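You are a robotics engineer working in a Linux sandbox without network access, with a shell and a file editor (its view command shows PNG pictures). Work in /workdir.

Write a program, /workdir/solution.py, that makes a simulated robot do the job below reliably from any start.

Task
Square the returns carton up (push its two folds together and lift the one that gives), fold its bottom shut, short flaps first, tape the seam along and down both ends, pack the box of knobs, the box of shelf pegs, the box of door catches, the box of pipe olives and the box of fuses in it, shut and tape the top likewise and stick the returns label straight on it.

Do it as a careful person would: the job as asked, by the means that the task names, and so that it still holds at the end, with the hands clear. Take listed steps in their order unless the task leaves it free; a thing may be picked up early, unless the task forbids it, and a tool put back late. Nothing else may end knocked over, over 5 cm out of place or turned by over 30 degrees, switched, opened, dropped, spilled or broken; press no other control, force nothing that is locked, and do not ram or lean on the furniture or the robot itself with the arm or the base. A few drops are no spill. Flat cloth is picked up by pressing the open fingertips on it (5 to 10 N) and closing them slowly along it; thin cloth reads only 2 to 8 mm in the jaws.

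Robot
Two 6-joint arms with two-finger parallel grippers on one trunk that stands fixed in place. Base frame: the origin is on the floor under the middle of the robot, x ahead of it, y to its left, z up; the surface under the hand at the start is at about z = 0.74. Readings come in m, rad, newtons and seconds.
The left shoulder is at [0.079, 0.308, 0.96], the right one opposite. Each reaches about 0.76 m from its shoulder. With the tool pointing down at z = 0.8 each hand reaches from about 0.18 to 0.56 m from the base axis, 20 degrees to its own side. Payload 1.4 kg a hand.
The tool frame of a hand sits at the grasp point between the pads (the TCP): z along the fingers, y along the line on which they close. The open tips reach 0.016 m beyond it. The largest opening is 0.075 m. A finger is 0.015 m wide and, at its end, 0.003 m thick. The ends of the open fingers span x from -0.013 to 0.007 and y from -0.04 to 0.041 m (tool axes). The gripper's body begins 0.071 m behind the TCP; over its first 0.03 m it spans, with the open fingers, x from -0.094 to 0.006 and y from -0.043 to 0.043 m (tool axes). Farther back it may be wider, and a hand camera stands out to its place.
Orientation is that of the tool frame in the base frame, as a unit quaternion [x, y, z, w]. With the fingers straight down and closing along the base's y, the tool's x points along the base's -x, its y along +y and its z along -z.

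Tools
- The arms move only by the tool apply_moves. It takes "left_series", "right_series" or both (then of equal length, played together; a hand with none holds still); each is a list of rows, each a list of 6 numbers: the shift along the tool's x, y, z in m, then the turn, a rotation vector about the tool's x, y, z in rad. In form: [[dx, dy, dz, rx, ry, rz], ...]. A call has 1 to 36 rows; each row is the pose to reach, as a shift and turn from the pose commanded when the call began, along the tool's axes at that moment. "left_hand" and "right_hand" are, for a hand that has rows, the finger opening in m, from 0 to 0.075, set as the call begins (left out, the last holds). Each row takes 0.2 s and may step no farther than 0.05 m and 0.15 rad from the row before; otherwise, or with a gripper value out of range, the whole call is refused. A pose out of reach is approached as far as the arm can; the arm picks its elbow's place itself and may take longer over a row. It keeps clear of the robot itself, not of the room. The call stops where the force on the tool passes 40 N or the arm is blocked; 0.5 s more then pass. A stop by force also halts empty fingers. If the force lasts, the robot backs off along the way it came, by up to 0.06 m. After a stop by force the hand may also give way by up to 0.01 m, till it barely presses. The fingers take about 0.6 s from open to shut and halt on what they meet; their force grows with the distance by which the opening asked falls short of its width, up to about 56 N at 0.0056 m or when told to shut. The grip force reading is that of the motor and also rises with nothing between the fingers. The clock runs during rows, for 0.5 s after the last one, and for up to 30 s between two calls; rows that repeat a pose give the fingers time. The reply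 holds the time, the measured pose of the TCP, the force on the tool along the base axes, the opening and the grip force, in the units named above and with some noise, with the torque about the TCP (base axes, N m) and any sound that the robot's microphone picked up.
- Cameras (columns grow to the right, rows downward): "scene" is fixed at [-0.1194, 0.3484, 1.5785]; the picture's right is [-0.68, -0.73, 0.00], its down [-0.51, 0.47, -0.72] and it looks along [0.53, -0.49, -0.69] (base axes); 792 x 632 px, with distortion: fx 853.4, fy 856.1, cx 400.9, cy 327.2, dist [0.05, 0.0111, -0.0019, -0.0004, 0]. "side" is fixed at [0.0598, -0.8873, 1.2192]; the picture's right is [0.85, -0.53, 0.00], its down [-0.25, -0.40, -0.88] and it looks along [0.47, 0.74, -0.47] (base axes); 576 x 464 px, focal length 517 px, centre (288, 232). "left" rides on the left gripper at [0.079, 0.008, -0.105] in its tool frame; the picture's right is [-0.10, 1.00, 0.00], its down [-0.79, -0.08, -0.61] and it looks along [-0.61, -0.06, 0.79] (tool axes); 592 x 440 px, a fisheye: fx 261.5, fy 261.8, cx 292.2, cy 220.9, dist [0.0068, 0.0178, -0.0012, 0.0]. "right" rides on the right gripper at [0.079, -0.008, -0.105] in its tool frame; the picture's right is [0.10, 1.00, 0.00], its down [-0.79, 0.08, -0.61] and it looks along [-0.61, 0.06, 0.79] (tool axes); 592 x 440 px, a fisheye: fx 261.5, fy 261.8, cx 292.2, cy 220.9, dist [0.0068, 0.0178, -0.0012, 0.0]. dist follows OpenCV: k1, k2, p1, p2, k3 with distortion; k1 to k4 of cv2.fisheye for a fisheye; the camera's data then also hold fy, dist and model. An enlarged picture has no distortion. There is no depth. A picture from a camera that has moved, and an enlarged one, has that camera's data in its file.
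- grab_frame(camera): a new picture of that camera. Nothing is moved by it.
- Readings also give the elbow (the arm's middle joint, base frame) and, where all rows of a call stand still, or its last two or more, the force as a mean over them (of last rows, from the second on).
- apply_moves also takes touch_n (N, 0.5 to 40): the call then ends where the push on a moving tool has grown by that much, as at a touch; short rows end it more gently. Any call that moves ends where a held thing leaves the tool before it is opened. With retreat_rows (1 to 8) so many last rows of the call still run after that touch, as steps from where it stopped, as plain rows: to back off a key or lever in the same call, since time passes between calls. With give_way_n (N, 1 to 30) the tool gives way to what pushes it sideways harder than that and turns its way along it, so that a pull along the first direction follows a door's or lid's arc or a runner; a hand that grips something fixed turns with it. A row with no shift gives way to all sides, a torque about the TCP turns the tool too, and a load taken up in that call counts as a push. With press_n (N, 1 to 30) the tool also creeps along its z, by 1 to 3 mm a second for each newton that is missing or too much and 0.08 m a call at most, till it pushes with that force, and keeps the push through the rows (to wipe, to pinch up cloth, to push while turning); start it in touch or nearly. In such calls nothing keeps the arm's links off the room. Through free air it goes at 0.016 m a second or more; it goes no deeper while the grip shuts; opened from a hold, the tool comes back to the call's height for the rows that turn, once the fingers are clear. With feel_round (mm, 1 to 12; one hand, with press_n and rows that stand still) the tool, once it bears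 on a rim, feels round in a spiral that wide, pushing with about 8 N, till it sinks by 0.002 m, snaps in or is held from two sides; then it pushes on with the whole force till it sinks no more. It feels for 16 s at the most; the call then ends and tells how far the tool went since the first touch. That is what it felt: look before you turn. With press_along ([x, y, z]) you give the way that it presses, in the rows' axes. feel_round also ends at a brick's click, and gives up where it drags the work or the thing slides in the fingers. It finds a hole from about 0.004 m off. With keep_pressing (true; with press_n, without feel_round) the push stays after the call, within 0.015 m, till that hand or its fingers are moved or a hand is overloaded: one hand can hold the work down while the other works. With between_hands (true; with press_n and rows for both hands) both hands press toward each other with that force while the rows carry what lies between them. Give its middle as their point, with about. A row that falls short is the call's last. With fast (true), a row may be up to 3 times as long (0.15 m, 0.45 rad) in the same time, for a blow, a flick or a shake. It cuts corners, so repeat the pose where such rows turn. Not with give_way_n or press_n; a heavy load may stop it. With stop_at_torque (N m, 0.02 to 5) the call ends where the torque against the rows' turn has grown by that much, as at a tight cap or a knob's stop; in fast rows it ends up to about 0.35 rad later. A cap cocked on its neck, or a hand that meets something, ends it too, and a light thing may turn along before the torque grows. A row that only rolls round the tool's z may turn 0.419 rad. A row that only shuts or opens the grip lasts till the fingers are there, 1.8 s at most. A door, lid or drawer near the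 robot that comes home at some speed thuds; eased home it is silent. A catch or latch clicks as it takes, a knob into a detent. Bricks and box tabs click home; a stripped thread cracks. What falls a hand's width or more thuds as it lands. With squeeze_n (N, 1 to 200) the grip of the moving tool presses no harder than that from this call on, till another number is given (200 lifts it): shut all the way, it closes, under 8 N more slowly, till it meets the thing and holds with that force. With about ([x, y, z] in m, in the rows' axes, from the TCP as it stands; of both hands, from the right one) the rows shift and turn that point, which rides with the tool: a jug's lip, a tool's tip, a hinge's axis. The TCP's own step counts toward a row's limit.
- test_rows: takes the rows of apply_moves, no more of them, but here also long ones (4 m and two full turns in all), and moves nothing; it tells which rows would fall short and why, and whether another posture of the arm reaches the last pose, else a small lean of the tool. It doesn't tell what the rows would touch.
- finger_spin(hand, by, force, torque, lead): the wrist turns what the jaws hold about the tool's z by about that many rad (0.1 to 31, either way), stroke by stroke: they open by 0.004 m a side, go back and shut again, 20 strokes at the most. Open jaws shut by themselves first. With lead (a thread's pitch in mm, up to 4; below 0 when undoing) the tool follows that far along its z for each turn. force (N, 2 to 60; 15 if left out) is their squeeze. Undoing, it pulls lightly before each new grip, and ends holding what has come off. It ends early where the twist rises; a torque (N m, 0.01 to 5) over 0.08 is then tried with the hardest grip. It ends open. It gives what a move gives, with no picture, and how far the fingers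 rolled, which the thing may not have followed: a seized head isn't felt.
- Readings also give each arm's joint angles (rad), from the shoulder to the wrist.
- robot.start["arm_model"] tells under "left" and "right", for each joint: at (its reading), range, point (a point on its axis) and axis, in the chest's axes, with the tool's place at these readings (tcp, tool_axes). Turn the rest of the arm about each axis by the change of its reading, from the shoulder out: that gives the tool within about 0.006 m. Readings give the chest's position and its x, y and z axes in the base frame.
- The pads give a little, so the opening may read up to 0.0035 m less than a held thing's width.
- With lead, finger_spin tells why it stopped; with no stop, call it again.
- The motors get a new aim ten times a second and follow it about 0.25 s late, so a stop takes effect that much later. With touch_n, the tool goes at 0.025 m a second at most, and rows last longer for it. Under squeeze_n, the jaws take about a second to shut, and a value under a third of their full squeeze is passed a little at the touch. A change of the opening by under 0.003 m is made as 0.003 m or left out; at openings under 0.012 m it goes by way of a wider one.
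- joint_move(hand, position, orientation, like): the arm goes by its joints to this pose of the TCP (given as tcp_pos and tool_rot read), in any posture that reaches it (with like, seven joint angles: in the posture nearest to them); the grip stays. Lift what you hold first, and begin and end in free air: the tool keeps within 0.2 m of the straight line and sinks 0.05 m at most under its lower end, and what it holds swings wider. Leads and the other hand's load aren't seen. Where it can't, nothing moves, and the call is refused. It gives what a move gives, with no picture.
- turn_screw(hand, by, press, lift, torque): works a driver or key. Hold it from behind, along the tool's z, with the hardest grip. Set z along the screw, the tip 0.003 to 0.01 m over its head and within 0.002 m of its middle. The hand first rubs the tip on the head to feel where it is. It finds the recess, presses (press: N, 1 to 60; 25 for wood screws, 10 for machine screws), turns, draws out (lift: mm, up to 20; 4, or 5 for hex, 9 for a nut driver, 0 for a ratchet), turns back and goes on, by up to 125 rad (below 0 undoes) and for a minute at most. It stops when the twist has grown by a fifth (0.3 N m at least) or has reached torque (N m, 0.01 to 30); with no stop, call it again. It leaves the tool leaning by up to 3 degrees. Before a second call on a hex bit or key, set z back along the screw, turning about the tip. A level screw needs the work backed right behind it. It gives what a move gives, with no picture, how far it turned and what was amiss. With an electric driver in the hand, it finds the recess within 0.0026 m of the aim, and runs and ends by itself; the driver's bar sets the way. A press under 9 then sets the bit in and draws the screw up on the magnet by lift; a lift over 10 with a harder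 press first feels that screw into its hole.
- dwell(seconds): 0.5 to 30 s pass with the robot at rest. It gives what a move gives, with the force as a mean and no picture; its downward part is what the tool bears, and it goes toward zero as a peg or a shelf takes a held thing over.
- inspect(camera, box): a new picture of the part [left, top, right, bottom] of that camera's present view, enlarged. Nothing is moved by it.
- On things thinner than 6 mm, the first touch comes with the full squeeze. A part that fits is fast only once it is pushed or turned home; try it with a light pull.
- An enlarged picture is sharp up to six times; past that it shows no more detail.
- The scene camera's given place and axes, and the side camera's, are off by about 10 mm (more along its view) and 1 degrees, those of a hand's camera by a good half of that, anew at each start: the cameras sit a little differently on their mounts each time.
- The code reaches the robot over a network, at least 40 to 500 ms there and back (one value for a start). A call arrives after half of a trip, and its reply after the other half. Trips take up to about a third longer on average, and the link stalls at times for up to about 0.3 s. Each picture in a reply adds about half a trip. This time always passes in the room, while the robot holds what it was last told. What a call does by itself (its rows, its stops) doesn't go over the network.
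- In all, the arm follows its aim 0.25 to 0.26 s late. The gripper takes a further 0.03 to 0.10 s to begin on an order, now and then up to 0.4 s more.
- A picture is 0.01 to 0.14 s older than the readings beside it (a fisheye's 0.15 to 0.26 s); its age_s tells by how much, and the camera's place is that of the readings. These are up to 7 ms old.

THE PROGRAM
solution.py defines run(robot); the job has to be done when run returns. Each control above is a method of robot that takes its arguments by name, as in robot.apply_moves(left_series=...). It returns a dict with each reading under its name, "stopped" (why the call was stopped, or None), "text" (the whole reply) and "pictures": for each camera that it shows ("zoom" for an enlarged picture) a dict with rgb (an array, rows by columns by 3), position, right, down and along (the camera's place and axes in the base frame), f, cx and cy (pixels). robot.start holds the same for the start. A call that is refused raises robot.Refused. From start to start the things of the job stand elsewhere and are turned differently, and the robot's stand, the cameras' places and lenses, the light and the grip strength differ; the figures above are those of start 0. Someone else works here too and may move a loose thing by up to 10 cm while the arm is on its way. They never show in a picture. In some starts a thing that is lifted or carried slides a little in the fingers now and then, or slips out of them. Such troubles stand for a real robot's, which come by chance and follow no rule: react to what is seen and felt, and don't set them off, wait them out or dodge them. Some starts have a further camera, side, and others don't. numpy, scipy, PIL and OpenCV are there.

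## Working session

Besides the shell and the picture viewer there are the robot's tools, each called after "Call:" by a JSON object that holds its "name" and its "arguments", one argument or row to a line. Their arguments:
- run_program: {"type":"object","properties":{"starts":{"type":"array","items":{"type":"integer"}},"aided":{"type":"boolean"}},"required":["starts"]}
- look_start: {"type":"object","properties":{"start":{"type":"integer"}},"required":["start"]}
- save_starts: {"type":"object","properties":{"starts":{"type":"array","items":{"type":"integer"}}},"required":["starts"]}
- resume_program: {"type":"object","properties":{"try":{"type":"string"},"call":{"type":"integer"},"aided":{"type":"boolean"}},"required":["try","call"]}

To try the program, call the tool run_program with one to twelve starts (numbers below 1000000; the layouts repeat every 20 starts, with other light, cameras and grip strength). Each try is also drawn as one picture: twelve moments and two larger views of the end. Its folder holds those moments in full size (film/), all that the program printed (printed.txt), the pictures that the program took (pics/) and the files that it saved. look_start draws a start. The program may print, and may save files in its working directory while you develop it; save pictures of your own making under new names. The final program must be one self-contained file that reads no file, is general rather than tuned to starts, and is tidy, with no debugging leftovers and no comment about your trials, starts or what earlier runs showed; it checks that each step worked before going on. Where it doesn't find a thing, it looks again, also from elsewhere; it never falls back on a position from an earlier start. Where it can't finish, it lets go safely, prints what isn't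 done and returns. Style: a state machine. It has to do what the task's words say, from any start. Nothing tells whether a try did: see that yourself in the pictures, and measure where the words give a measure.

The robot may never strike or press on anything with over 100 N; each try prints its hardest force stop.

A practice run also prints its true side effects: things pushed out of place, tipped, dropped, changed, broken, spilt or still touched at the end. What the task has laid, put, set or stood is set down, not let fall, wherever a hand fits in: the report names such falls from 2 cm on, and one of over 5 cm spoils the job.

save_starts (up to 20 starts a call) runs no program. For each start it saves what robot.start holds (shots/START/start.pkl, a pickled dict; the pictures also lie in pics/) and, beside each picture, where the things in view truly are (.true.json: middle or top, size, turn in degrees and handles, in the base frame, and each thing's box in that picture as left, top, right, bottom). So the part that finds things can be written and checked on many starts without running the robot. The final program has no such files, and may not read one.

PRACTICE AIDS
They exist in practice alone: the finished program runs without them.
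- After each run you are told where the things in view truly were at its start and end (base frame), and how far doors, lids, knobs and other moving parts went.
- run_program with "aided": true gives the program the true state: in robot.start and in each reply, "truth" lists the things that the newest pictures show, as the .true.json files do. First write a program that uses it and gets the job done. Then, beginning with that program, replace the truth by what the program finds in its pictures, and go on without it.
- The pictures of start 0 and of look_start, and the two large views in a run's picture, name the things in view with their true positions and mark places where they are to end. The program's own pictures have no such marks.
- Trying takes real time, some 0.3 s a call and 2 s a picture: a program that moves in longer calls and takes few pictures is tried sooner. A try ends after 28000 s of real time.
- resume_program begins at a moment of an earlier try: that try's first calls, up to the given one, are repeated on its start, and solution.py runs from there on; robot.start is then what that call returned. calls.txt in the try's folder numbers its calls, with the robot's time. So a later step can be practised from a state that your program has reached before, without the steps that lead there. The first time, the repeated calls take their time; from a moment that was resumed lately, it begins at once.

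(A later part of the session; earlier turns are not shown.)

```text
truly, parts that move: returns carton left bottom flap turns from 90 (shut) to 0 (open) degrees: 0 at the start, 0 to 152.8 on the way, 89.8 at the end; returns carton front bottom flap turns from 90 (shut) to 0 (open) degrees: 0 at the start, -5.5 to 90.3 on the way, 90 at the end; returns carton left wall turns from 90 (shut) to 0 (open) degrees: 2 at the start, 2 to 135 on the way, 87.7 at the end; returns carton back bottom flap turns from 90 (shut) to 0 (open) degrees: 0 at the start, -4.8 to 90.4 on the way, 90.1 at the end; returns carton right bottom flap turns from 90 (shut) to 0 (open) degrees: -0 at the start, -1.1 to 157.3 on the way, 89.8 at the end; returns carton back wall turns from 90 (shut) to 0 (open) degrees: 178 at the start, 45 to 178 on the way, 92.3 at the end; returns carton left top flap turns from 90 (shut) to 0 (open) degrees: 0 at the start, 0 to 67.5 on the way, 31.7 at the end; returns carton front top flap turns from 90 (shut) to 0 (open) degrees: 0 at the start, 0 to 1.6 on the way, 0.5 at the end
While trying to turn the carton over: stopped in row 6 (left hand): the force on the tool passed its limit at 40 N (the readings are from after the stop).
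While trying to pack the boxes: the knobs has met something in the carton.
While trying to pack the boxes: the knobs has met something in the carton.
While trying to pack the boxes: the knobs has met something in the carton.
While trying to pack the boxes: the knobs has met something in the carton.
While trying to pack the boxes: the knobs has met something in the carton.
While trying to pack the boxes: the knobs has met something in the carton.
While trying to pack the boxes: the knobs has met something in the carton.
While trying to pack the boxes: the knobs has met something in the carton.
Not done: pack the boxes; fold the top's short flaps; fold the top's long flaps; tape the top; put the tape gun back; peel the label off; lay it on the carton; press it on.

start 303: the program ran to its end; ended at 992 s after 921 calls; force stops 0; side effects: none; picture: runs/077_start303/film.png
truly, at the start (base frame, m): returns carton middle [0.408, -0.199, 0.742], turned -70.0 degrees; box of knobs middle [0.345, 0.019, 0.758], turned 7.0 degrees; returns carton inside top [0.367, -0.214, 0.828], turned -70.0 degrees; box of shelf pegs middle [0.455, 0.074, 0.755], turned 13.0 degrees; box of door catches middle [0.402, 0.175, 0.757], turned -140.0 degrees; box of pipe olives middle [0.479, 0.0, 0.756], turned 5.0 degrees; box of fuses middle [0.591, -0.034, 0.754], turned -157.0 degrees; returns label middle [0.589, 0.101, 0.815], turned -53.0 degrees; returns carton left bottom flap middle [0.312, -0.197, 0.749], turned to 0.0 degrees (shut 90.0, open 0.0); returns carton front bottom flap middle [0.32, -0.231, 0.742], turned to 0.0 degrees (shut 90.0, open 0.0); returns carton left wall middle [0.396, -0.166, 0.749], turned to 2.0 degrees (shut 90.0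, open 0.0); returns carton back bottom flap middle [0.379, -0.391, 0.752], turned to 0.0 degrees (shut 90.0, open 0.0); returns carton left top flap middle [0.481, -0.135, 0.749], turned to 0.0 degrees (shut 90.0, open 0.0); returns carton back wall middle [0.467, -0.358, 0.752], turned to 178.0 degrees (shut 90.0, open 0.0); returns carton front top flap middle [0.497, -0.166, 0.742], turned to 0.0 degrees (shut 90.0, open 0.0); returns carton right bottom flap middle [0.395, -0.422, 0.745], turned to -0.0 degrees (shut 90.0, open 0.0)
truly, at the end (base frame, m): returns carton middle [0.538, -0.1, 0.792], turned -49.0 degrees; returns carton inside top [0.472, -0.156, 0.748], turned -49.0 degrees; box of shelf pegs middle [0.474, -0.159, 0.758], turned -48.0 degrees; box of fuses middle [0.438, -0.189, 0.795], turned -49.0 degrees; returns label middle [0.506, -0.125, 0.845], turned -140.0 degrees; returns carton back top flap middle [0.442, -0.189, 0.843], turned to 90.2 degrees (shut 90.0, open 0.0); returns carton right top flap middle [0.524, -0.219, 0.839], turned to 90.0 degrees (shut 90.0, open 0.0); returns carton front top flap middle [0.505, -0.128, 0.843], turned to 90.3 degrees (shut 90.0, open 0.0); returns carton back wall middle [0.41, -0.217, 0.792], turned to 91.7 degrees (shut 90.0, open 0.0); returns carton left top flap middle [0.423, -0.098, 0.839], turned to 90.7 degrees (shut 90.0, open 0.0); returns carton right wall middle [0.554, -0.25, 0.792], turned to 88.2 degrees (shut 90.0, open 0.0); returns carton back bottom flap middle [0.442, -0.189, 0.742], turned to 90.0 degrees (shut 90.0, open 0.0); returns carton left wall middle [0.394, -0.066, 0.792], turned to 88.2 degrees (shut 90.0, open 0.0); returns carton right bottom flap middle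 [0.524, -0.219, 0.745], turned to 89.7 degrees (shut 90.0, open 0.0); label feeder middle [0.609, 0.117, 0.777], turned -53.0 degrees; carton leaflet middle [0.826, -0.298, 0.873], turned -99.0 degrees
truly, parts that move: returns carton left bottom flap turns from 90 (shut) to 0 (open) degrees: 0 at the start, -0.1 to 152.3 on the way, 89.7 at the end; returns carton front bottom flap turns from 90 (shut) to 0 (open) degrees: 0 at the start, -5.7 to 90.3 on the way, 90 at the end; returns carton left wall turns from 90 (shut) to 0 (open) degrees: 2 at the start, 2 to 135 on the way, 88.2 at the end; returns carton back bottom flap turns from 90 (shut) to 0 (open) degrees: 0 at the start, -5.2 to 90.3 on the way, 90 at the end; returns carton left top flap turns from 90 (shut) to 0 (open) degrees: 0 at the start, 0 to 153.1 on the way, 90.7 at the end; returns carton back wall turns from 90 (shut) to 0 (open) degrees: 178 at the start, 45 to 178 on the way, 91.7 at the end; returns carton front top flap turns from 90 (shut) to 0 (open) degrees: 0 at the start, -2.2 to 90.3 on the way, 90.3 at the end; returns carton right bottom flap turns from 90 (shut) to 0 (open) degrees: -0 at the start, -0.7 to 151.1 on the way, 89.7 at the end
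The carton is packed, taped and labelled.

start 304: the program ran to its end; ended at 1029 s after 940 calls; force stops 0; side effects: none; picture: runs/077_start304/film.png
truly, at the start (base frame, m): returns carton middle [0.368, -0.28, 0.742], turned -73.0 degrees; box of knobs middle [0.381, -0.052, 0.758], turned -13.0 degrees; returns carton inside top [0.326, -0.292, 0.828], turned -73.0 degrees; box of shelf pegs middle [0.601, 0.164, 0.755], turned -20.0 degrees; box of door catches middle [0.299, 0.156, 0.757], turned 100.0 degrees; box of pipe olives middle [0.398, 0.032, 0.756], turned 162.0 degrees; box of fuses middle [0.561, -0.117, 0.754], turned -141.0 degrees; returns label middle [0.53, 0.055, 0.815], turned -90.0 degrees; returns carton left bottom flap middle [0.272, -0.272, 0.749], turned to 0.0 degrees (shut 90.0, open 0.0); returns carton front bottom flap middle [0.278, -0.306, 0.742], turned to 0.0 degrees (shut 90.0, open 0.0); returns carton left wall middle [0.358, -0.246, 0.749], turned to 2.0 degrees (shut 90.0, open 0.0); returns carton left top flap middle [0.444, -0.22, 0.749], turned to 0.0 degrees (shut 90.0, open 0.0); returns carton front top flap middle [0.458, -0.253, 0.742], turned to 0.0 degrees (shut 90.0, open 0.0); returns carton back bottom flap middle [0.327, -0.469, 0.752], turned to 0.0 degrees (shut 90.0, open 0.0); returns carton back wall middle [0.417, -0.442, 0.752], turned to 178.0 degrees (shut 90.0, open 0.0); returns carton right bottom flap middle [0.341, -0.502, 0.745], turned to -0.0 degrees (shut 90.0, open 0.0)
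truly, at the end (base frame, m): returns carton middle [0.541, -0.1, 0.792], turned -55.0 degrees; box of knobs middle [0.519, -0.119, 0.765], turned 125.0 degrees; returns carton inside top [0.471, -0.151, 0.748], turned -55.0 degrees; box of door catches middle [0.425, -0.186, 0.764], turned -55.0 degrees; box of pipe olives middle [0.509, -0.128, 0.799], turned -55.0 degrees; box of fuses middle [0.433, -0.18, 0.795], turned -55.0 degrees; returns label middle [0.434, -0.179, 0.845], turned -145.0 degrees; returns carton back top flap middle [0.438, -0.18, 0.843], turned to 90.3 degrees (shut 90.0, open 0.0); returns carton right top flap middle [0.517, -0.217, 0.837], turned to 93.2 degrees (shut 90.0, open 0.0); returns carton front top flap middle [0.506, -0.125, 0.843], turned to 90.3 degrees (shut 90.0, open 0.0); returns carton left top flap middle [0.427, -0.088, 0.838], turned to 92.0 degrees (shut 90.0, open 0.0); returns carton back wall middle [0.403, -0.205, 0.792], turned to 91.6 degrees (shut 90.0, open 0.0); returns carton right wall middle [0.543, -0.252, 0.792], turned to 88.4 degrees (shut 90.0, open 0.0); returns carton back bottom flap middle [0.438, -0.18, 0.742], turned to 90.0 degrees (shut 90.0, open 0.0); returns carton left wall middle [0.401, -0.053, 0.792], turned to 88.4 degrees (shut 90.0, open 0.0); returns carton right bottom flap middle [0.517, -0.217, 0.745], turned to 89.7 degrees (shut 90.0, open 0.0)
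truly, parts that move: returns carton left bottom flap turns from 90 (shut) to 0 (open) degrees: 0 at the start, 0 to 146.3 on the way, 89.7 at the end; returns carton front bottom flap turns from 90 (shut) to 0 (open) degrees: 0 at the start, -3.8 to 90.3 on the way, 90 at the end; returns carton left wall turns from 90 (shut) to 0 (open) degrees: 2 at the start, 2 to 135 on the way, 88.4 at the end; returns carton left top flap turns from 90 (shut) to 0 (open) degrees: 0 at the start, 0 to 155.8 on the way, 92 at the end; returns carton front top flap turns from 90 (shut) to 0 (open) degrees: 0 at the start, -0.3 to 90.4 on the way, 90.3 at the end; returns carton back bottom flap turns from 90 (shut) to 0 (open) degrees: 0 at the start, -5.3 to 90.3 on the way, 90 at the end; returns carton back wall turns from 90 (shut) to 0 (open) degrees: 178 at the start, 45 to 178 on the way, 91.6 at the end; returns carton right bottom flap turns from 90 (shut) to 0 (open) degrees: -0 at the start, -0.5 to 144.8 on the way, 89.7 at the end
The carton is packed, taped and labelled.

start 305: the program ran to its end; ended at 1019 s after 920 calls; force stops 0; side effects: none; picture: runs/077_start305/film.png
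truly, at the start (base frame, m): returns carton middle [0.425, -0.195, 0.742], turned -90.0 degrees; box of knobs middle [0.269, 0.078, 0.758], turned -95.0 degrees; returns carton inside top [0.38, -0.195, 0.828], turned -90.0 degrees; box of shelf pegs middle [0.381, 0.075, 0.755], turned -163.0 degrees; box of door catches middle [0.388, 0.18, 0.757], turned 10.0 degrees; box of pipe olives middle [0.635, -0.014, 0.756], turned 130.0 degrees; box of fuses middle [0.55, -0.007, 0.754], turned 2.0 degrees; returns label middle [0.53, 0.105, 0.815], turned -90.0 degrees; returns carton front bottom flap middle [0.331, -0.195, 0.742], turned to 0.0 degrees (shut 90.0, open 0.0); returns carton left bottom flap middle [0.335, -0.16, 0.749], turned to 0.0 degrees (shut 90.0, open 0.0); returns carton left wall middle [0.425, -0.16, 0.749], turned to 2.0 degrees (shut 90.0, open 0.0); returns carton back bottom flap middle [0.331, -0.365, 0.752], turned to 0.0 degrees (shut 90.0, open 0.0); returns carton back wall middle [0.425, -0.365, 0.752], turned to 178.0 degrees (shut 90.0, open 0.0); returns carton right bottom flap middle [0.335, -0.4, 0.745], turned to -0.0 degrees (shut 90.0, open 0.0); returns carton right wall middle [0.425, -0.4, 0.745], turned to 2.0 degrees (shut 90.0, open 0.0); returns carton left top flap middle [0.515, -0.16, 0.749], turned to 0.0 degrees (shut 90.0, open 0.0)
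truly, at the end (base frame, m): returns carton middle [0.538, -0.1, 0.792], turned -48.0 degrees; box of knobs middle [0.516, -0.118, 0.765], turned 131.0 degrees; returns carton inside top [0.473, -0.157, 0.748], turned -48.0 degrees; box of shelf pegs middle [0.475, -0.156, 0.758], turned 131.0 degrees; box of door catches middle [0.433, -0.193, 0.764], turned 132.0 degrees; box of pipe olives middle [0.508, -0.129, 0.799], turned -48.0 degrees; box of fuses middle [0.436, -0.186, 0.795], turned -48.0 degrees; returns label middle [0.506, -0.131, 0.845], turned -139.0 degrees; returns carton back top flap middle [0.441, -0.187, 0.843], turned to 90.4 degrees (shut 90.0, open 0.0); returns carton right top flap middle [0.525, -0.217, 0.836], turned to 93.8 degrees (shut 90.0, open 0.0); returns carton front top flap middle [0.505, -0.128, 0.843], turned to 90.4 degrees (shut 90.0, open 0.0); returns carton left top flap middle [0.421, -0.099, 0.837], turned to 92.7 degrees (shut 90.0, open 0.0); returns carton back wall middle [0.408, -0.216, 0.792], turned to 90.3 degrees (shut 90.0, open 0.0); returns carton right wall middle [0.554, -0.249, 0.792], turned to 89.7 degrees (shut 90.0, open 0.0); returns carton back bottom flap middle [0.441, -0.187, 0.742], turned to 90.0 degrees (shut 90.0, open 0.0); returns carton left wall middle [0.392, -0.067, 0.792], turned to 89.7 degrees (shut 90.0, open 0.0)
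truly, parts that move: returns carton front bottom flap turns from 90 (shut) to 0 (open) degrees: 0 at the start, -5.4 to 90.4 on the way, 90 at the end; returns carton left bottom flap turns from 90 (shut) to 0 (open) degrees: 0 at the start, 0 to 143.7 on the way, 89.7 at the end; returns carton left wall turns from 90 (shut) to 0 (open) degrees: 2 at the start, 2 to 135 on the way, 89.7 at the end; returns carton back bottom flap turns from 90 (shut) to 0 (open) degrees: 0 at the start, -5.1 to 90.4 on the way, 90 at the end; returns carton back wall turns from 90 (shut) to 0 (open) degrees: 178 at the start, 45 to 178 on the way, 90.3 at the end; returns carton right bottom flap turns from 90 (shut) to 0 (open) degrees: -0 at the start, -1.1 to 158.7 on the way, 89.7 at the end; returns carton right wall turns from 90 (shut) to 0 (open) degrees: 2 at the start, 2 to 135 on the way, 89.7 at the end; returns carton left top flap turns from 90 (shut) to 0 (open) degrees: 0 at the start, -0.1 to 150.3 on the way, 92.7 at the end
The carton is packed, taped and labelled.

start 326: the program ran to its end; ended at 1264 s after 1078 calls; force stops 0; side effects: none; picture: runs/077_start326/film.png
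truly, at the start (base frame, m): returns carton middle [0.461, -0.215, 0.742], turned -65.0 degrees; box of knobs middle [0.468, 0.015, 0.758], turned 83.0 degrees; returns carton inside top [0.421, -0.234, 0.828], turned -65.0 degrees; box of shelf pegs middle [0.454, 0.145, 0.755], turned 133.0 degrees; box of door catches middle [0.374, 0.012, 0.757], turned -123.0 degrees; box of pipe olives middle [0.744, -0.113, 0.756], turned 114.0 degrees; box of fuses middle [0.617, -0.077, 0.754], turned -147.0 degrees; returns label middle [0.597, 0.097, 0.815], turned -79.0 degrees; returns carton left bottom flap middle [0.365, -0.221, 0.749], turned to 0.0 degrees (shut 90.0, open 0.0); returns carton front bottom flap middle [0.376, -0.255, 0.742], turned to 0.0 degrees (shut 90.0, open 0.0); returns carton left wall middle [0.446, -0.183, 0.749], turned to 2.0 degrees (shut 90.0, open 0.0); returns carton back bottom flap middle [0.449, -0.408, 0.752], turned to 0.0 degrees (shut 90.0, open 0.0); returns carton left top flap middle [0.527, -0.144, 0.749], turned to 0.0 degrees (shut 90.0, open 0.0); returns carton front top flap middle [0.546, -0.174, 0.742], turned to 0.0 degrees (shut 90.0, open 0.0); returns carton back wall middle [0.534, -0.368, 0.752], turned to 178.0 degrees (shut 90.0, open 0.0); returns carton right bottom flap middle [0.468, -0.438, 0.745], turned to -0.0 degrees (shut 90.0, open 0.0)
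truly, at the end (base frame, m): returns carton middle [0.529, -0.097, 0.792], turned -53.0 degrees; box of knobs middle [0.51, -0.117, 0.765], turned -55.0 degrees; box of door catches middle [0.417, -0.185, 0.764], turned 126.0 degrees; box of pipe olives middle [0.498, -0.126, 0.799], turned -54.0 degrees; box of fuses middle [0.424, -0.179, 0.795], turned -54.0 degrees; returns label middle [0.5, -0.12, 0.845], turned -144.0 degrees; returns carton back top flap middle [0.428, -0.18, 0.843], turned to 90.2 degrees (shut 90.0, open 0.0); returns carton right top flap middle [0.507, -0.216, 0.837], turned to 92.8 degrees (shut 90.0, open 0.0); returns carton front top flap middle [0.494, -0.123, 0.843], turned to 90.3 degrees (shut 90.0, open 0.0); returns carton left top flap middle [0.415, -0.087, 0.839], turned to 90.0 degrees (shut 90.0, open 0.0); returns carton back wall middle [0.393, -0.206, 0.792], turned to 92.3 degrees (shut 90.0, open 0.0); returns carton right wall middle [0.534, -0.249, 0.792], turned to 87.7 degrees (shut 90.0, open 0.0); returns carton back bottom flap middle [0.428, -0.18, 0.742], turned to 90.0 degrees (shut 90.0, open 0.0); returns carton right bottom flap middle [0.507, -0.215, 0.745], turned to 89.7 degrees (shut 90.0, open 0.0); returns carton left wall middle [0.388, -0.054, 0.792], turned to 87.7 degrees (shut 90.0, open 0.0); returns carton front bottom flap middle [0.494, -0.123, 0.742], turned to 90.0 degrees (shut 90.0, open 0.0)
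truly, parts that move: returns carton left bottom flap turns from 90 (shut) to 0 (open) degrees: 0 at the start, 0 to 150.2 on the way, 89.7 at the end; returns carton front bottom flap turns from 90 (shut) to 0 (open) degrees: 0 at the start, -3 to 90.3 on the way, 90 at the end; returns carton left wall turns from 90 (shut) to 0 (open) degrees: 2 at the start, 2 to 135 on the way, 87.7 at the end; returns carton back bottom flap turns from 90 (shut) to 0 (open) degrees: 0 at the start, -2 to 90.3 on the way, 90 at the end; returns carton left top flap turns from 90 (shut) to 0 (open) degrees: 0 at the start, 0 to 146.7 on the way, 90 at the end; returns carton front top flap turns from 90 (shut) to 0 (open) degrees: 0 at the start, -1.4 to 90.3 on the way, 90.3 at the end; returns carton back wall turns from 90 (shut) to 0 (open) degrees: 178 at the start, 45 to 178 on the way, 92.3 at the end; returns carton right bottom flap turns from 90 (shut) to 0 (open) degrees: -0 at the start, -0.6 to 145 on the way, 89.7 at the end
While trying to fold the bottom's long flaps: the long flaps don't stay folded.
While trying to tape the bottom: stopped in row 3 (right hand): the held thing left the tool.
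While trying to tape the bottom: the left hand has slid off the seam.
While trying to pack the boxes: the right hand doesn't get down round the shelf pegs.
The carton is packed, taped and labelled.

start 327: the program ran to its end; ended at 1227 s after 901 calls; force stops 0; side effects: none; picture: runs/077_start327/film.png
truly, at the start (base frame, m): returns carton middle [0.409, -0.207, 0.742], turned -64.0 degrees; box of knobs middle [0.349, 0.018, 0.758], turned 63.0 degrees; returns carton inside top [0.369, -0.227, 0.828], turned -64.0 degrees; box of shelf pegs middle [0.474, 0.02, 0.755], turned -82.0 degrees; box of door catches middle [0.501, 0.134, 0.757], turned 139.0 degrees; box of pipe olives middle [0.366, 0.197, 0.756], turned -174.0 degrees; box of fuses middle [0.621, -0.036, 0.754], turned -92.0 degrees; returns label middle [0.636, 0.101, 0.815], turned -70.0 degrees; returns carton front bottom flap middle [0.325, -0.248, 0.742], turned to 0.0 degrees (shut 90.0, open 0.0); returns carton left bottom flap middle [0.313, -0.215, 0.749], turned to 0.0 degrees (shut 90.0, open 0.0); returns carton left wall middle [0.394, -0.176, 0.749], turned to 2.0 degrees (shut 90.0, open 0.0); returns carton back bottom flap middle [0.398, -0.401, 0.752], turned to 0.0 degrees (shut 90.0, open 0.0); returns carton back wall middle [0.482, -0.361, 0.752], turned to 178.0 degrees (shut 90.0, open 0.0); returns carton right bottom flap middle [0.416, -0.431, 0.745], turned to -0.0 degrees (shut 90.0, open 0.0); returns carton left top flap middle [0.475, -0.137, 0.749], turned to 0.0 degrees (shut 90.0, open 0.0); returns carton front top flap middle [0.494, -0.167, 0.742], turned to 0.0 degrees (shut 90.0, open 0.0)
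truly, at the end (base frame, m): returns carton middle [0.532, -0.098, 0.792], turned -53.0 degrees; box of knobs middle [0.506, -0.12, 0.765], turned -52.0 degrees; box of pipe olives middle [0.501, -0.126, 0.799], turned 127.0 degrees; box of fuses middle [0.425, -0.179, 0.795], turned -53.0 degrees; returns label middle [0.501, -0.121, 0.845], turned -143.0 degrees; returns carton back top flap middle [0.431, -0.181, 0.843], turned to 90.2 degrees (shut 90.0, open 0.0); returns carton right top flap middle [0.511, -0.216, 0.839], turned to 90.5 degrees (shut 90.0, open 0.0); returns carton front top flap middle [0.498, -0.124, 0.843], turned to 90.3 degrees (shut 90.0, open 0.0); returns carton left wall middle [0.391, -0.055, 0.792], turned to 88.2 degrees (shut 90.0, open 0.0); returns carton left top flap middle [0.418, -0.089, 0.838], turned to 92.1 degrees (shut 90.0, open 0.0); returns carton back wall middle [0.396, -0.207, 0.792], turned to 91.8 degrees (shut 90.0, open 0.0); returns carton right wall middle [0.538, -0.25, 0.792], turned to 88.2 degrees (shut 90.0, open 0.0); returns carton back bottom flap middle [0.431, -0.181, 0.742], turned to 90.0 degrees (shut 90.0, open 0.0); returns carton left bottom flap middle [0.418, -0.089, 0.745], turned to 89.7 degrees (shut 90.0, open 0.0); returns carton right bottom flap middle [0.511, -0.216, 0.745], turned to 89.7 degrees (shut 90.0, open 0.0); returns carton front bottom flap middle [0.498, -0.124, 0.742], turned to 90.0 degrees (shut 90.0, open 0.0)
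truly, parts that move: returns carton front bottom flap turns from 90 (shut) to 0 (open) degrees: 0 at the start, -4.3 to 90.3 on the way, 90 at the end; returns carton left bottom flap turns from 90 (shut) to 0 (open) degrees: 0 at the start, -0.1 to 149.8 on the way, 89.7 at the end; returns carton left wall turns from 90 (shut) to 0 (open) degrees: 2 at the start, 2 to 135 on the way, 88.2 at the end; returns carton back bottom flap turns from 90 (shut) to 0 (open) degrees: 0 at the start, -3.6 to 90.3 on the way, 90 at the end; returns carton back wall turns from 90 (shut) to 0 (open) degrees: 178 at the start, 45 to 178 on the way, 91.8 at the end; returns carton right bottom flap turns from 90 (shut) to 0 (open) degrees: -0 at the start, -1.1 to 150.5 on the way, 89.7 at the end; returns carton left top flap turns from 90 (shut) to 0 (open) degrees: 0 at the start, -0.3 to 152.5 on the way, 92.1 at the end; returns carton front top flap turns from 90 (shut) to 0 (open) degrees: 0 at the start, -0.5 to 90.3 on the way, 90.3 at the end
The carton is packed, taped and labelled.

start 328: the program ran to its end; ended at 1007 s after 921 calls; force stops 0; side effects: box of door catches was let fall 2 cm into its place; picture: runs/077_start328/film.png
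truly, at the start (base frame, m): returns carton middle [0.531, -0.146, 0.742], turned -89.0 degrees; box of knobs middle [0.345, -0.139, 0.758], turned -49.0 degrees; returns carton inside top [0.486, -0.146, 0.828], turned -89.0 degrees; box of shelf pegs middle [0.346, 0.013, 0.755], turned -14.0 degrees; box of door catches middle [0.372, 0.133, 0.757], turned 95.0 degrees; box of pipe olives middle [0.453, 0.036, 0.756], turned -56.0 degrees; box of fuses middle [0.475, 0.164, 0.754], turned 127.0 degrees; returns label middle [0.621, 0.092, 0.815], turned -123.0 degrees; returns carton left bottom flap middle [0.441, -0.112, 0.749], turned to 0.0 degrees (shut 90.0, open 0.0); returns carton front bottom flap middle [0.437, -0.147, 0.742], turned to 0.0 degrees (shut 90.0, open 0.0); returns carton back bottom flap middle [0.439, -0.317, 0.752], turned to 0.0 degrees (shut 90.0, open 0.0); returns carton left wall middle [0.531, -0.111, 0.749], turned to 2.0 degrees (shut 90.0, open 0.0); returns carton right bottom flap middle [0.443, -0.352, 0.745], turned to -0.0 degrees (shut 90.0, open 0.0); returns carton back wall middle [0.533, -0.316, 0.752], turned to 178.0 degrees (shut 90.0, open 0.0); label feeder middle [0.643, 0.078, 0.777], turned -123.0 degrees; returns carton right wall middle [0.533, -0.351, 0.745], turned to 2.0 degrees (shut 90.0, open 0.0)
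truly, at the end (base frame, m): returns carton middle [0.532, -0.097, 0.792], turned -53.0 degrees; box of knobs middle [0.505, -0.119, 0.765], turned -55.0 degrees; returns carton inside top [0.463, -0.149, 0.748], turned -53.0 degrees; box of shelf pegs middle [0.461, -0.154, 0.758], turned 127.0 degrees; box of door catches middle [0.42, -0.182, 0.764], turned -54.0 degrees; box of pipe olives middle [0.497, -0.126, 0.799], turned 127.0 degrees; box of fuses middle [0.427, -0.179, 0.795], turned -54.0 degrees; returns label middle [0.5, -0.122, 0.845], turned -142.0 degrees; returns carton back top flap middle [0.43, -0.178, 0.843], turned to 90.2 degrees (shut 90.0, open 0.0); returns carton front top flap middle [0.498, -0.123, 0.843], turned to 90.3 degrees (shut 90.0, open 0.0); returns carton left top flap middle [0.417, -0.087, 0.838], turned to 91.4 degrees (shut 90.0, open 0.0); returns carton right top flap middle [0.51, -0.214, 0.839], turned to 90.3 degrees (shut 90.0, open 0.0); returns carton back wall middle [0.396, -0.204, 0.792], turned to 91.4 degrees (shut 90.0, open 0.0); returns carton left wall middle [0.391, -0.053, 0.792], turned to 88.6 degrees (shut 90.0, open 0.0); returns carton right wall middle [0.537, -0.248, 0.792], turned to 88.6 degrees (shut 90.0, open 0.0); returns carton back bottom flap middle [0.43, -0.178, 0.742], turned to 90.0 degrees (shut 90.0, open 0.0)
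truly, parts that move: returns carton left bottom flap turns from 90 (shut) to 0 (open) degrees: 0 at the start, 0 to 142.6 on the way, 89.7 at the end; returns carton front bottom flap turns from 90 (shut) to 0 (open) degrees: 0 at the start, -5.8 to 90.3 on the way, 90 at the end; returns carton back bottom flap turns from 90 (shut) to 0 (open) degrees: 0 at the start, -5.7 to 90.3 on the way, 90 at the end; returns carton left wall turns from 90 (shut) to 0 (open) degrees: 2 at the start, 2 to 135 on the way, 88.6 at the end; returns carton right bottom flap turns from 90 (shut) to 0 (open) degrees: -0 at the start, -0.8 to 164.1 on the way, 89.7 at the end; returns carton back wall turns from 90 (shut) to 0 (open) degrees: 178 at the start, 45 to 178 on the way, 91.4 at the end; returns carton right wall turns from 90 (shut) to 0 (open) degrees: 2 at the start, 2 to 135 on the way, 88.6 at the end; returns carton left top flap turns from 90 (shut) to 0 (open) degrees: 0 at the start, -0.5 to 151.8 on the way, 91.4 at the end
The carton is packed, taped and labelled.

start 329: the program ran to its end; ended at 1079 s after 976 calls; force stops 0; side effects: none; picture: runs/077_start329/film.png
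truly, at the start (base frame, m): returns carton middle [0.443, -0.173, 0.742], turned -94.0 degrees; box of knobs middle [0.452, 0.019, 0.758], turned 102.0 degrees; returns carton inside top [0.398, -0.17, 0.828], turned -94.0 degrees; box of shelf pegs middle [0.37, 0.151, 0.755], turned 1.0 degrees; box of door catches middle [0.395, 0.24, 0.757], turned 126.0 degrees; box of pipe olives middle [0.707, -0.035, 0.756], turned 94.0 degrees; box of fuses middle [0.623, 0.043, 0.754], turned -170.0 degrees; returns label middle [0.567, 0.215, 0.815], turned -95.0 degrees; returns carton front bottom flap middle [0.349, -0.166, 0.742], turned to 0.0 degrees (shut 90.0, open 0.0); returns carton left bottom flap middle [0.356, -0.132, 0.749], turned to 0.0 degrees (shut 90.0, open 0.0); returns carton left wall middle [0.445, -0.138, 0.749], turned to 2.0 degrees (shut 90.0, open 0.0); returns carton back bottom flap middle [0.337, -0.336, 0.752], turned to 0.0 degrees (shut 90.0, open 0.0); returns carton back wall middle [0.431, -0.343, 0.752], turned to 178.0 degrees (shut 90.0, open 0.0); returns carton right bottom flap middle [0.338, -0.371, 0.745], turned to -0.0 degrees (shut 90.0, open 0.0); returns carton left top flap middle [0.535, -0.145, 0.749], turned to 0.0 degrees (shut 90.0, open 0.0); returns carton right wall middle [0.428, -0.378, 0.745], turned to 2.0 degrees (shut 90.0, open 0.0)
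truly, at the end (base frame, m): returns carton middle [0.539, -0.102, 0.792], turned -49.0 degrees; box of knobs middle [0.511, -0.128, 0.765], turned 130.0 degrees; returns carton inside top [0.474, -0.158, 0.748], turned -49.0 degrees; box of shelf pegs middle [0.476, -0.161, 0.758], turned 131.0 degrees; box of door catches middle [0.435, -0.196, 0.764], turned 131.0 degrees; box of pipe olives middle [0.507, -0.134, 0.799], turned 131.0 degrees; box of fuses middle [0.439, -0.192, 0.795], turned 131.0 degrees; returns label middle [0.507, -0.131, 0.845], turned -139.0 degrees; returns carton back top flap middle [0.445, -0.192, 0.843], turned to 90.2 degrees (shut 90.0, open 0.0); returns carton right top flap middle [0.526, -0.221, 0.839], turned to 90.2 degrees (shut 90.0, open 0.0); returns carton front top flap middle [0.507, -0.13, 0.843], turned to 90.3 degrees (shut 90.0, open 0.0); returns carton left top flap middle [0.425, -0.1, 0.838], turned to 91.4 degrees (shut 90.0, open 0.0); returns carton back wall middle [0.412, -0.22, 0.792], turned to 92.1 degrees (shut 90.0, open 0.0); returns carton right wall middle [0.555, -0.253, 0.792], turned to 87.9 degrees (shut 90.0, open 0.0); returns carton left wall middle [0.396, -0.069, 0.792], turned to 87.9 degrees (shut 90.0, open 0.0); returns carton back bottom flap middle [0.445, -0.192, 0.742], turned to 90.0 degrees (shut 90.0, open 0.0)
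truly, parts that move: returns carton front bottom flap turns from 90 (shut) to 0 (open) degrees: 0 at the start, -3.7 to 90.3 on the way, 90 at the end; returns carton left bottom flap turns from 90 (shut) to 0 (open) degrees: 0 at the start, 0 to 149.7 on the way, 89.7 at the end; returns carton left wall turns from 90 (shut) to 0 (open) degrees: 2 at the start, 2 to 135 on the way, 87.9 at the end; returns carton back bottom flap turns from 90 (shut) to 0 (open) degrees: 0 at the start, -3.7 to 90.3 on the way, 90 at the end; returns carton back wall turns from 90 (shut) to 0 (open) degrees: 178 at the start, 45 to 178 on the way, 92.1 at the end; returns carton right bottom flap turns from 90 (shut) to 0 (open) degrees: -0 at the start, -1.3 to 145.4 on the way, 89.7 at the end; returns carton left top flap turns from 90 (shut) to 0 (open) degrees: 0 at the start, 0 to 152.4 on the way, 91.4 at the end; returns carton right wall turns from 90 (shut) to 0 (open) degrees: 2 at the start, 2 to 135 on the way, 87.9 at the end
While trying to make room for the carton: the pipe olives isn't where it was thought to be.
The carton is packed, taped and labelled.

start 330: the program ran to its end; ended at 995 s after 909 calls; force stops 0; side effects: none; picture: runs/077_start330/film.png
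truly, at the start (base frame, m): returns carton middle [0.425, -0.195, 0.742], turned -90.0 degrees; box of knobs middle [0.285, 0.142, 0.758], turned -66.0 degrees; returns carton inside top [0.38, -0.195, 0.828], turned -90.0 degrees; box of shelf pegs middle [0.41, 0.079, 0.755], turned -4.0 degrees; box of door catches middle [0.398, 0.206, 0.757], turned 108.0 degrees; box of pipe olives middle [0.445, -0.005, 0.756], turned -5.0 degrees; box of fuses middle [0.608, -0.047, 0.754], turned 23.0 degrees; returns label middle [0.53, 0.105, 0.815], turned -90.0 degrees; returns carton front bottom flap middle [0.331, -0.195, 0.742], turned to 0.0 degrees (shut 90.0, open 0.0); returns carton left bottom flap middle [0.335, -0.16, 0.749], turned to 0.0 degrees (shut 90.0, open 0.0); returns carton left wall middle [0.425, -0.16, 0.749], turned to 2.0 degrees (shut 90.0, open 0.0); returns carton back bottom flap middle [0.331, -0.365, 0.752], turned to 0.0 degrees (shut 90.0, open 0.0); returns carton back wall middle [0.425, -0.365, 0.752], turned to 178.0 degrees (shut 90.0, open 0.0); returns carton right bottom flap middle [0.335, -0.4, 0.745], turned to -0.0 degrees (shut 90.0, open 0.0); returns carton left top flap middle [0.515, -0.16, 0.749], turned to 0.0 degrees (shut 90.0, open 0.0); returns carton front top flap middle [0.519, -0.195, 0.742], turned to 0.0 degrees (shut 90.0, open 0.0)
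truly, at the end (base frame, m): returns carton middle [0.537, -0.096, 0.792], turned -48.0 degrees; box of knobs middle [0.515, -0.115, 0.765], turned 132.0 degrees; returns carton inside top [0.472, -0.154, 0.748], turned -48.0 degrees; box of shelf pegs middle [0.476, -0.153, 0.758], turned 131.0 degrees; box of pipe olives middle [0.508, -0.127, 0.799], turned -48.0 degrees; box of fuses middle [0.439, -0.187, 0.795], turned 132.0 degrees; returns label middle [0.506, -0.126, 0.845], turned -138.0 degrees; returns carton back top flap middle [0.442, -0.186, 0.843], turned to 90.4 degrees (shut 90.0, open 0.0); returns carton left top flap middle [0.421, -0.096, 0.838], turned to 91.8 degrees (shut 90.0, open 0.0); returns carton front top flap middle [0.505, -0.125, 0.843], turned to 90.4 degrees (shut 90.0, open 0.0); returns carton right top flap middle [0.526, -0.214, 0.835], turned to 95.0 degrees (shut 90.0, open 0.0); returns carton back wall middle [0.41, -0.215, 0.792], turned to 91.3 degrees (shut 90.0, open 0.0); returns carton left wall middle [0.392, -0.065, 0.792], turned to 88.7 degrees (shut 90.0, open 0.0); returns carton back bottom flap middle [0.442, -0.186, 0.742], turned to 90.0 degrees (shut 90.0, open 0.0); returns carton right wall middle [0.555, -0.246, 0.792], turned to 88.7 degrees (shut 90.0, open 0.0); returns carton left bottom flap middle [0.421, -0.096, 0.745], turned to 89.7 degrees (shut 90.0, open 0.0)
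truly, parts that move: returns carton front bottom flap turns from 90 (shut) to 0 (open) degrees: 0 at the start, -4 to 90.3 on the way, 90 at the end; returns carton left bottom flap turns from 90 (shut) to 0 (open) degrees: 0 at the start, -0.1 to 143.4 on the way, 89.7 at the end; returns carton left wall turns from 90 (shut) to 0 (open) degrees: 2 at the start, 2 to 135 on the way, 88.7 at the end; returns carton back bottom flap turns from 90 (shut) to 0 (open) degrees: 0 at the start, -4.3 to 90.3 on the way, 90 at the end; returns carton back wall turns from 90 (shut) to 0 (open) degrees: 178 at the start, 45 to 178 on the way, 91.3 at the end; returns carton right bottom flap turns from 90 (shut) to 0 (open) degrees: -0 at the start, -1.6 to 144.3 on the way, 89.7 at the end; returns carton left top flap turns from 90 (shut) to 0 (open) degrees: 0 at the start, -0.4 to 145.1 on the way, 91.8 at the end; returns carton front top flap turns from 90 (shut) to 0 (open) degrees: 0 at the start, -1.2 to 90.4 on the way, 90.4 at the end
The carton is packed, taped and labelled.

start 331: the program ran to its end; ended at 946 s after 804 calls; force stops 0; side effects: rt knobs was dropped, not set down; box of knobs was let fall 28 cm into its place; picture: runs/077_start331/film.png
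truly, at the start (base frame, m): returns carton middle [0.412, -0.087, 0.742], turned -71.0 degrees; box of knobs middle [0.235, 0.152, 0.758], turned 3.0 degrees; returns carton inside top [0.37, -0.102, 0.828], turned -71.0 degrees; box of shelf pegs middle [0.405, 0.196, 0.755], turned 133.0 degrees; box of door catches middle [0.383, 0.318, 0.757], turned -26.0 degrees; box of pipe olives middle [0.606, 0.094, 0.756], turned -140.0 degrees; box of fuses middle [0.359, 0.104, 0.754], turned -20.0 degrees; returns label middle [0.521, 0.219, 0.815], turned -95.0 degrees; returns carton left bottom flap middle [0.316, -0.084, 0.749], turned to 0.0 degrees (shut 90.0, open 0.0); returns carton front bottom flap middle [0.324, -0.118, 0.742], turned to 0.0 degrees (shut 90.0, open 0.0); returns carton left wall middle [0.401, -0.054, 0.749], turned to 2.0 degrees (shut 90.0, open 0.0); label feeder middle [0.547, 0.217, 0.777], turned -95.0 degrees; returns carton back bottom flap middle [0.379, -0.279, 0.752], turned to 0.0 degrees (shut 90.0, open 0.0); returns carton back wall middle [0.468, -0.248, 0.752], turned to 178.0 degrees (shut 90.0, open 0.0); returns carton left top flap middle [0.486, -0.025, 0.749], turned to 0.0 degrees (shut 90.0, open 0.0); returns carton right bottom flap middle [0.394, -0.311, 0.745], turned to -0.0 degrees (shut 90.0, open 0.0)
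truly, at the end (base frame, m): returns carton middle [0.534, -0.101, 0.792], turned -54.0 degrees; returns carton inside top [0.463, -0.151, 0.748], turned -54.0 degrees; box of shelf pegs middle [0.405, 0.196, 0.755], turned 133.0 degrees; box of door catches middle [0.383, 0.318, 0.757], turned -26.0 degrees; box of pipe olives middle [0.272, 0.066, 0.756], turned 90.0 degrees; box of fuses middle [0.251, -0.231, 0.754], turned -91.0 degrees; returns label middle [0.521, 0.219, 0.815], turned -95.0 degrees; red tape gun middle [0.346, -0.572, 0.769], turned 9.0 degrees; returns carton back top flap middle [0.396, -0.207, 0.886], turned to -0.8 degrees (shut 90.0, open 0.0); returns carton back wall middle [0.397, -0.207, 0.792], turned to 92.3 degrees (shut 90.0, open 0.0); returns carton right top flap middle [0.536, -0.253, 0.882], turned to 0.1 degrees (shut 90.0, open 0.0); returns carton right wall middle [0.536, -0.253, 0.792], turned to 87.7 degrees (shut 90.0, open 0.0); returns carton back bottom flap middle [0.432, -0.182, 0.742], turned to 90.2 degrees (shut 90.0, open 0.0)
truly, parts that move: returns carton left bottom flap turns from 90 (shut) to 0 (open) degrees: 0 at the start, 0 to 147.8 on the way, 90 at the end; returns carton front bottom flap turns from 90 (shut) to 0 (open) degrees: 0 at the start, -4.1 to 90.3 on the way, 90.2 at the end; returns carton left wall turns from 90 (shut) to 0 (open) degrees: 2 at the start, 2 to 135 on the way, 87.7 at the end; returns carton back bottom flap turns from 90 (shut) to 0 (open) degrees: 0 at the start, -5.3 to 90.3 on the way, 90.2 at the end; returns carton back wall turns from 90 (shut) to 0 (open) degrees: 178 at the start, 45 to 178 on the way, 92.3 at the end; returns carton left top flap turns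 from 90 (shut) to 0 (open) degrees: 0 at the start, -0.1 to 0 on the way, -0.1 at the end; returns carton right bottom flap turns from 90 (shut) to 0 (open) degrees: -0 at the start, -1.3 to 150.3 on the way, 90 at the end; returns carton right wall turns from 90 (shut) to 0 (open) degrees: 2 at the start, 2 to 135 on the way, 87.7 at the end
While trying to tape the bottom: stopped in row 3 (right hand): the held thing left the tool.
While trying to tape the bottom: stopped in row 3 (right hand): the held thing left the tool.
While trying to pack the boxes: the left hand has missed the knobs.
While trying to pack the boxes: the knobs isn't where it was thought to be.
While trying to pack the boxes: the knobs isn't where it was thought to be.
While trying to pack the boxes: the knobs can't be found.
While trying to pack the boxes: the knobs can't be found.
While trying to pack the boxes: the knobs can't be found.
While trying to pack the boxes: the knobs can't be found.
While trying to pack the boxes: the knobs can't be found.
Not done: pack the boxes; fold the top's short flaps; fold the top's long flaps; tape the top; put the tape gun back; peel the label off; lay it on the carton; press it on.
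```

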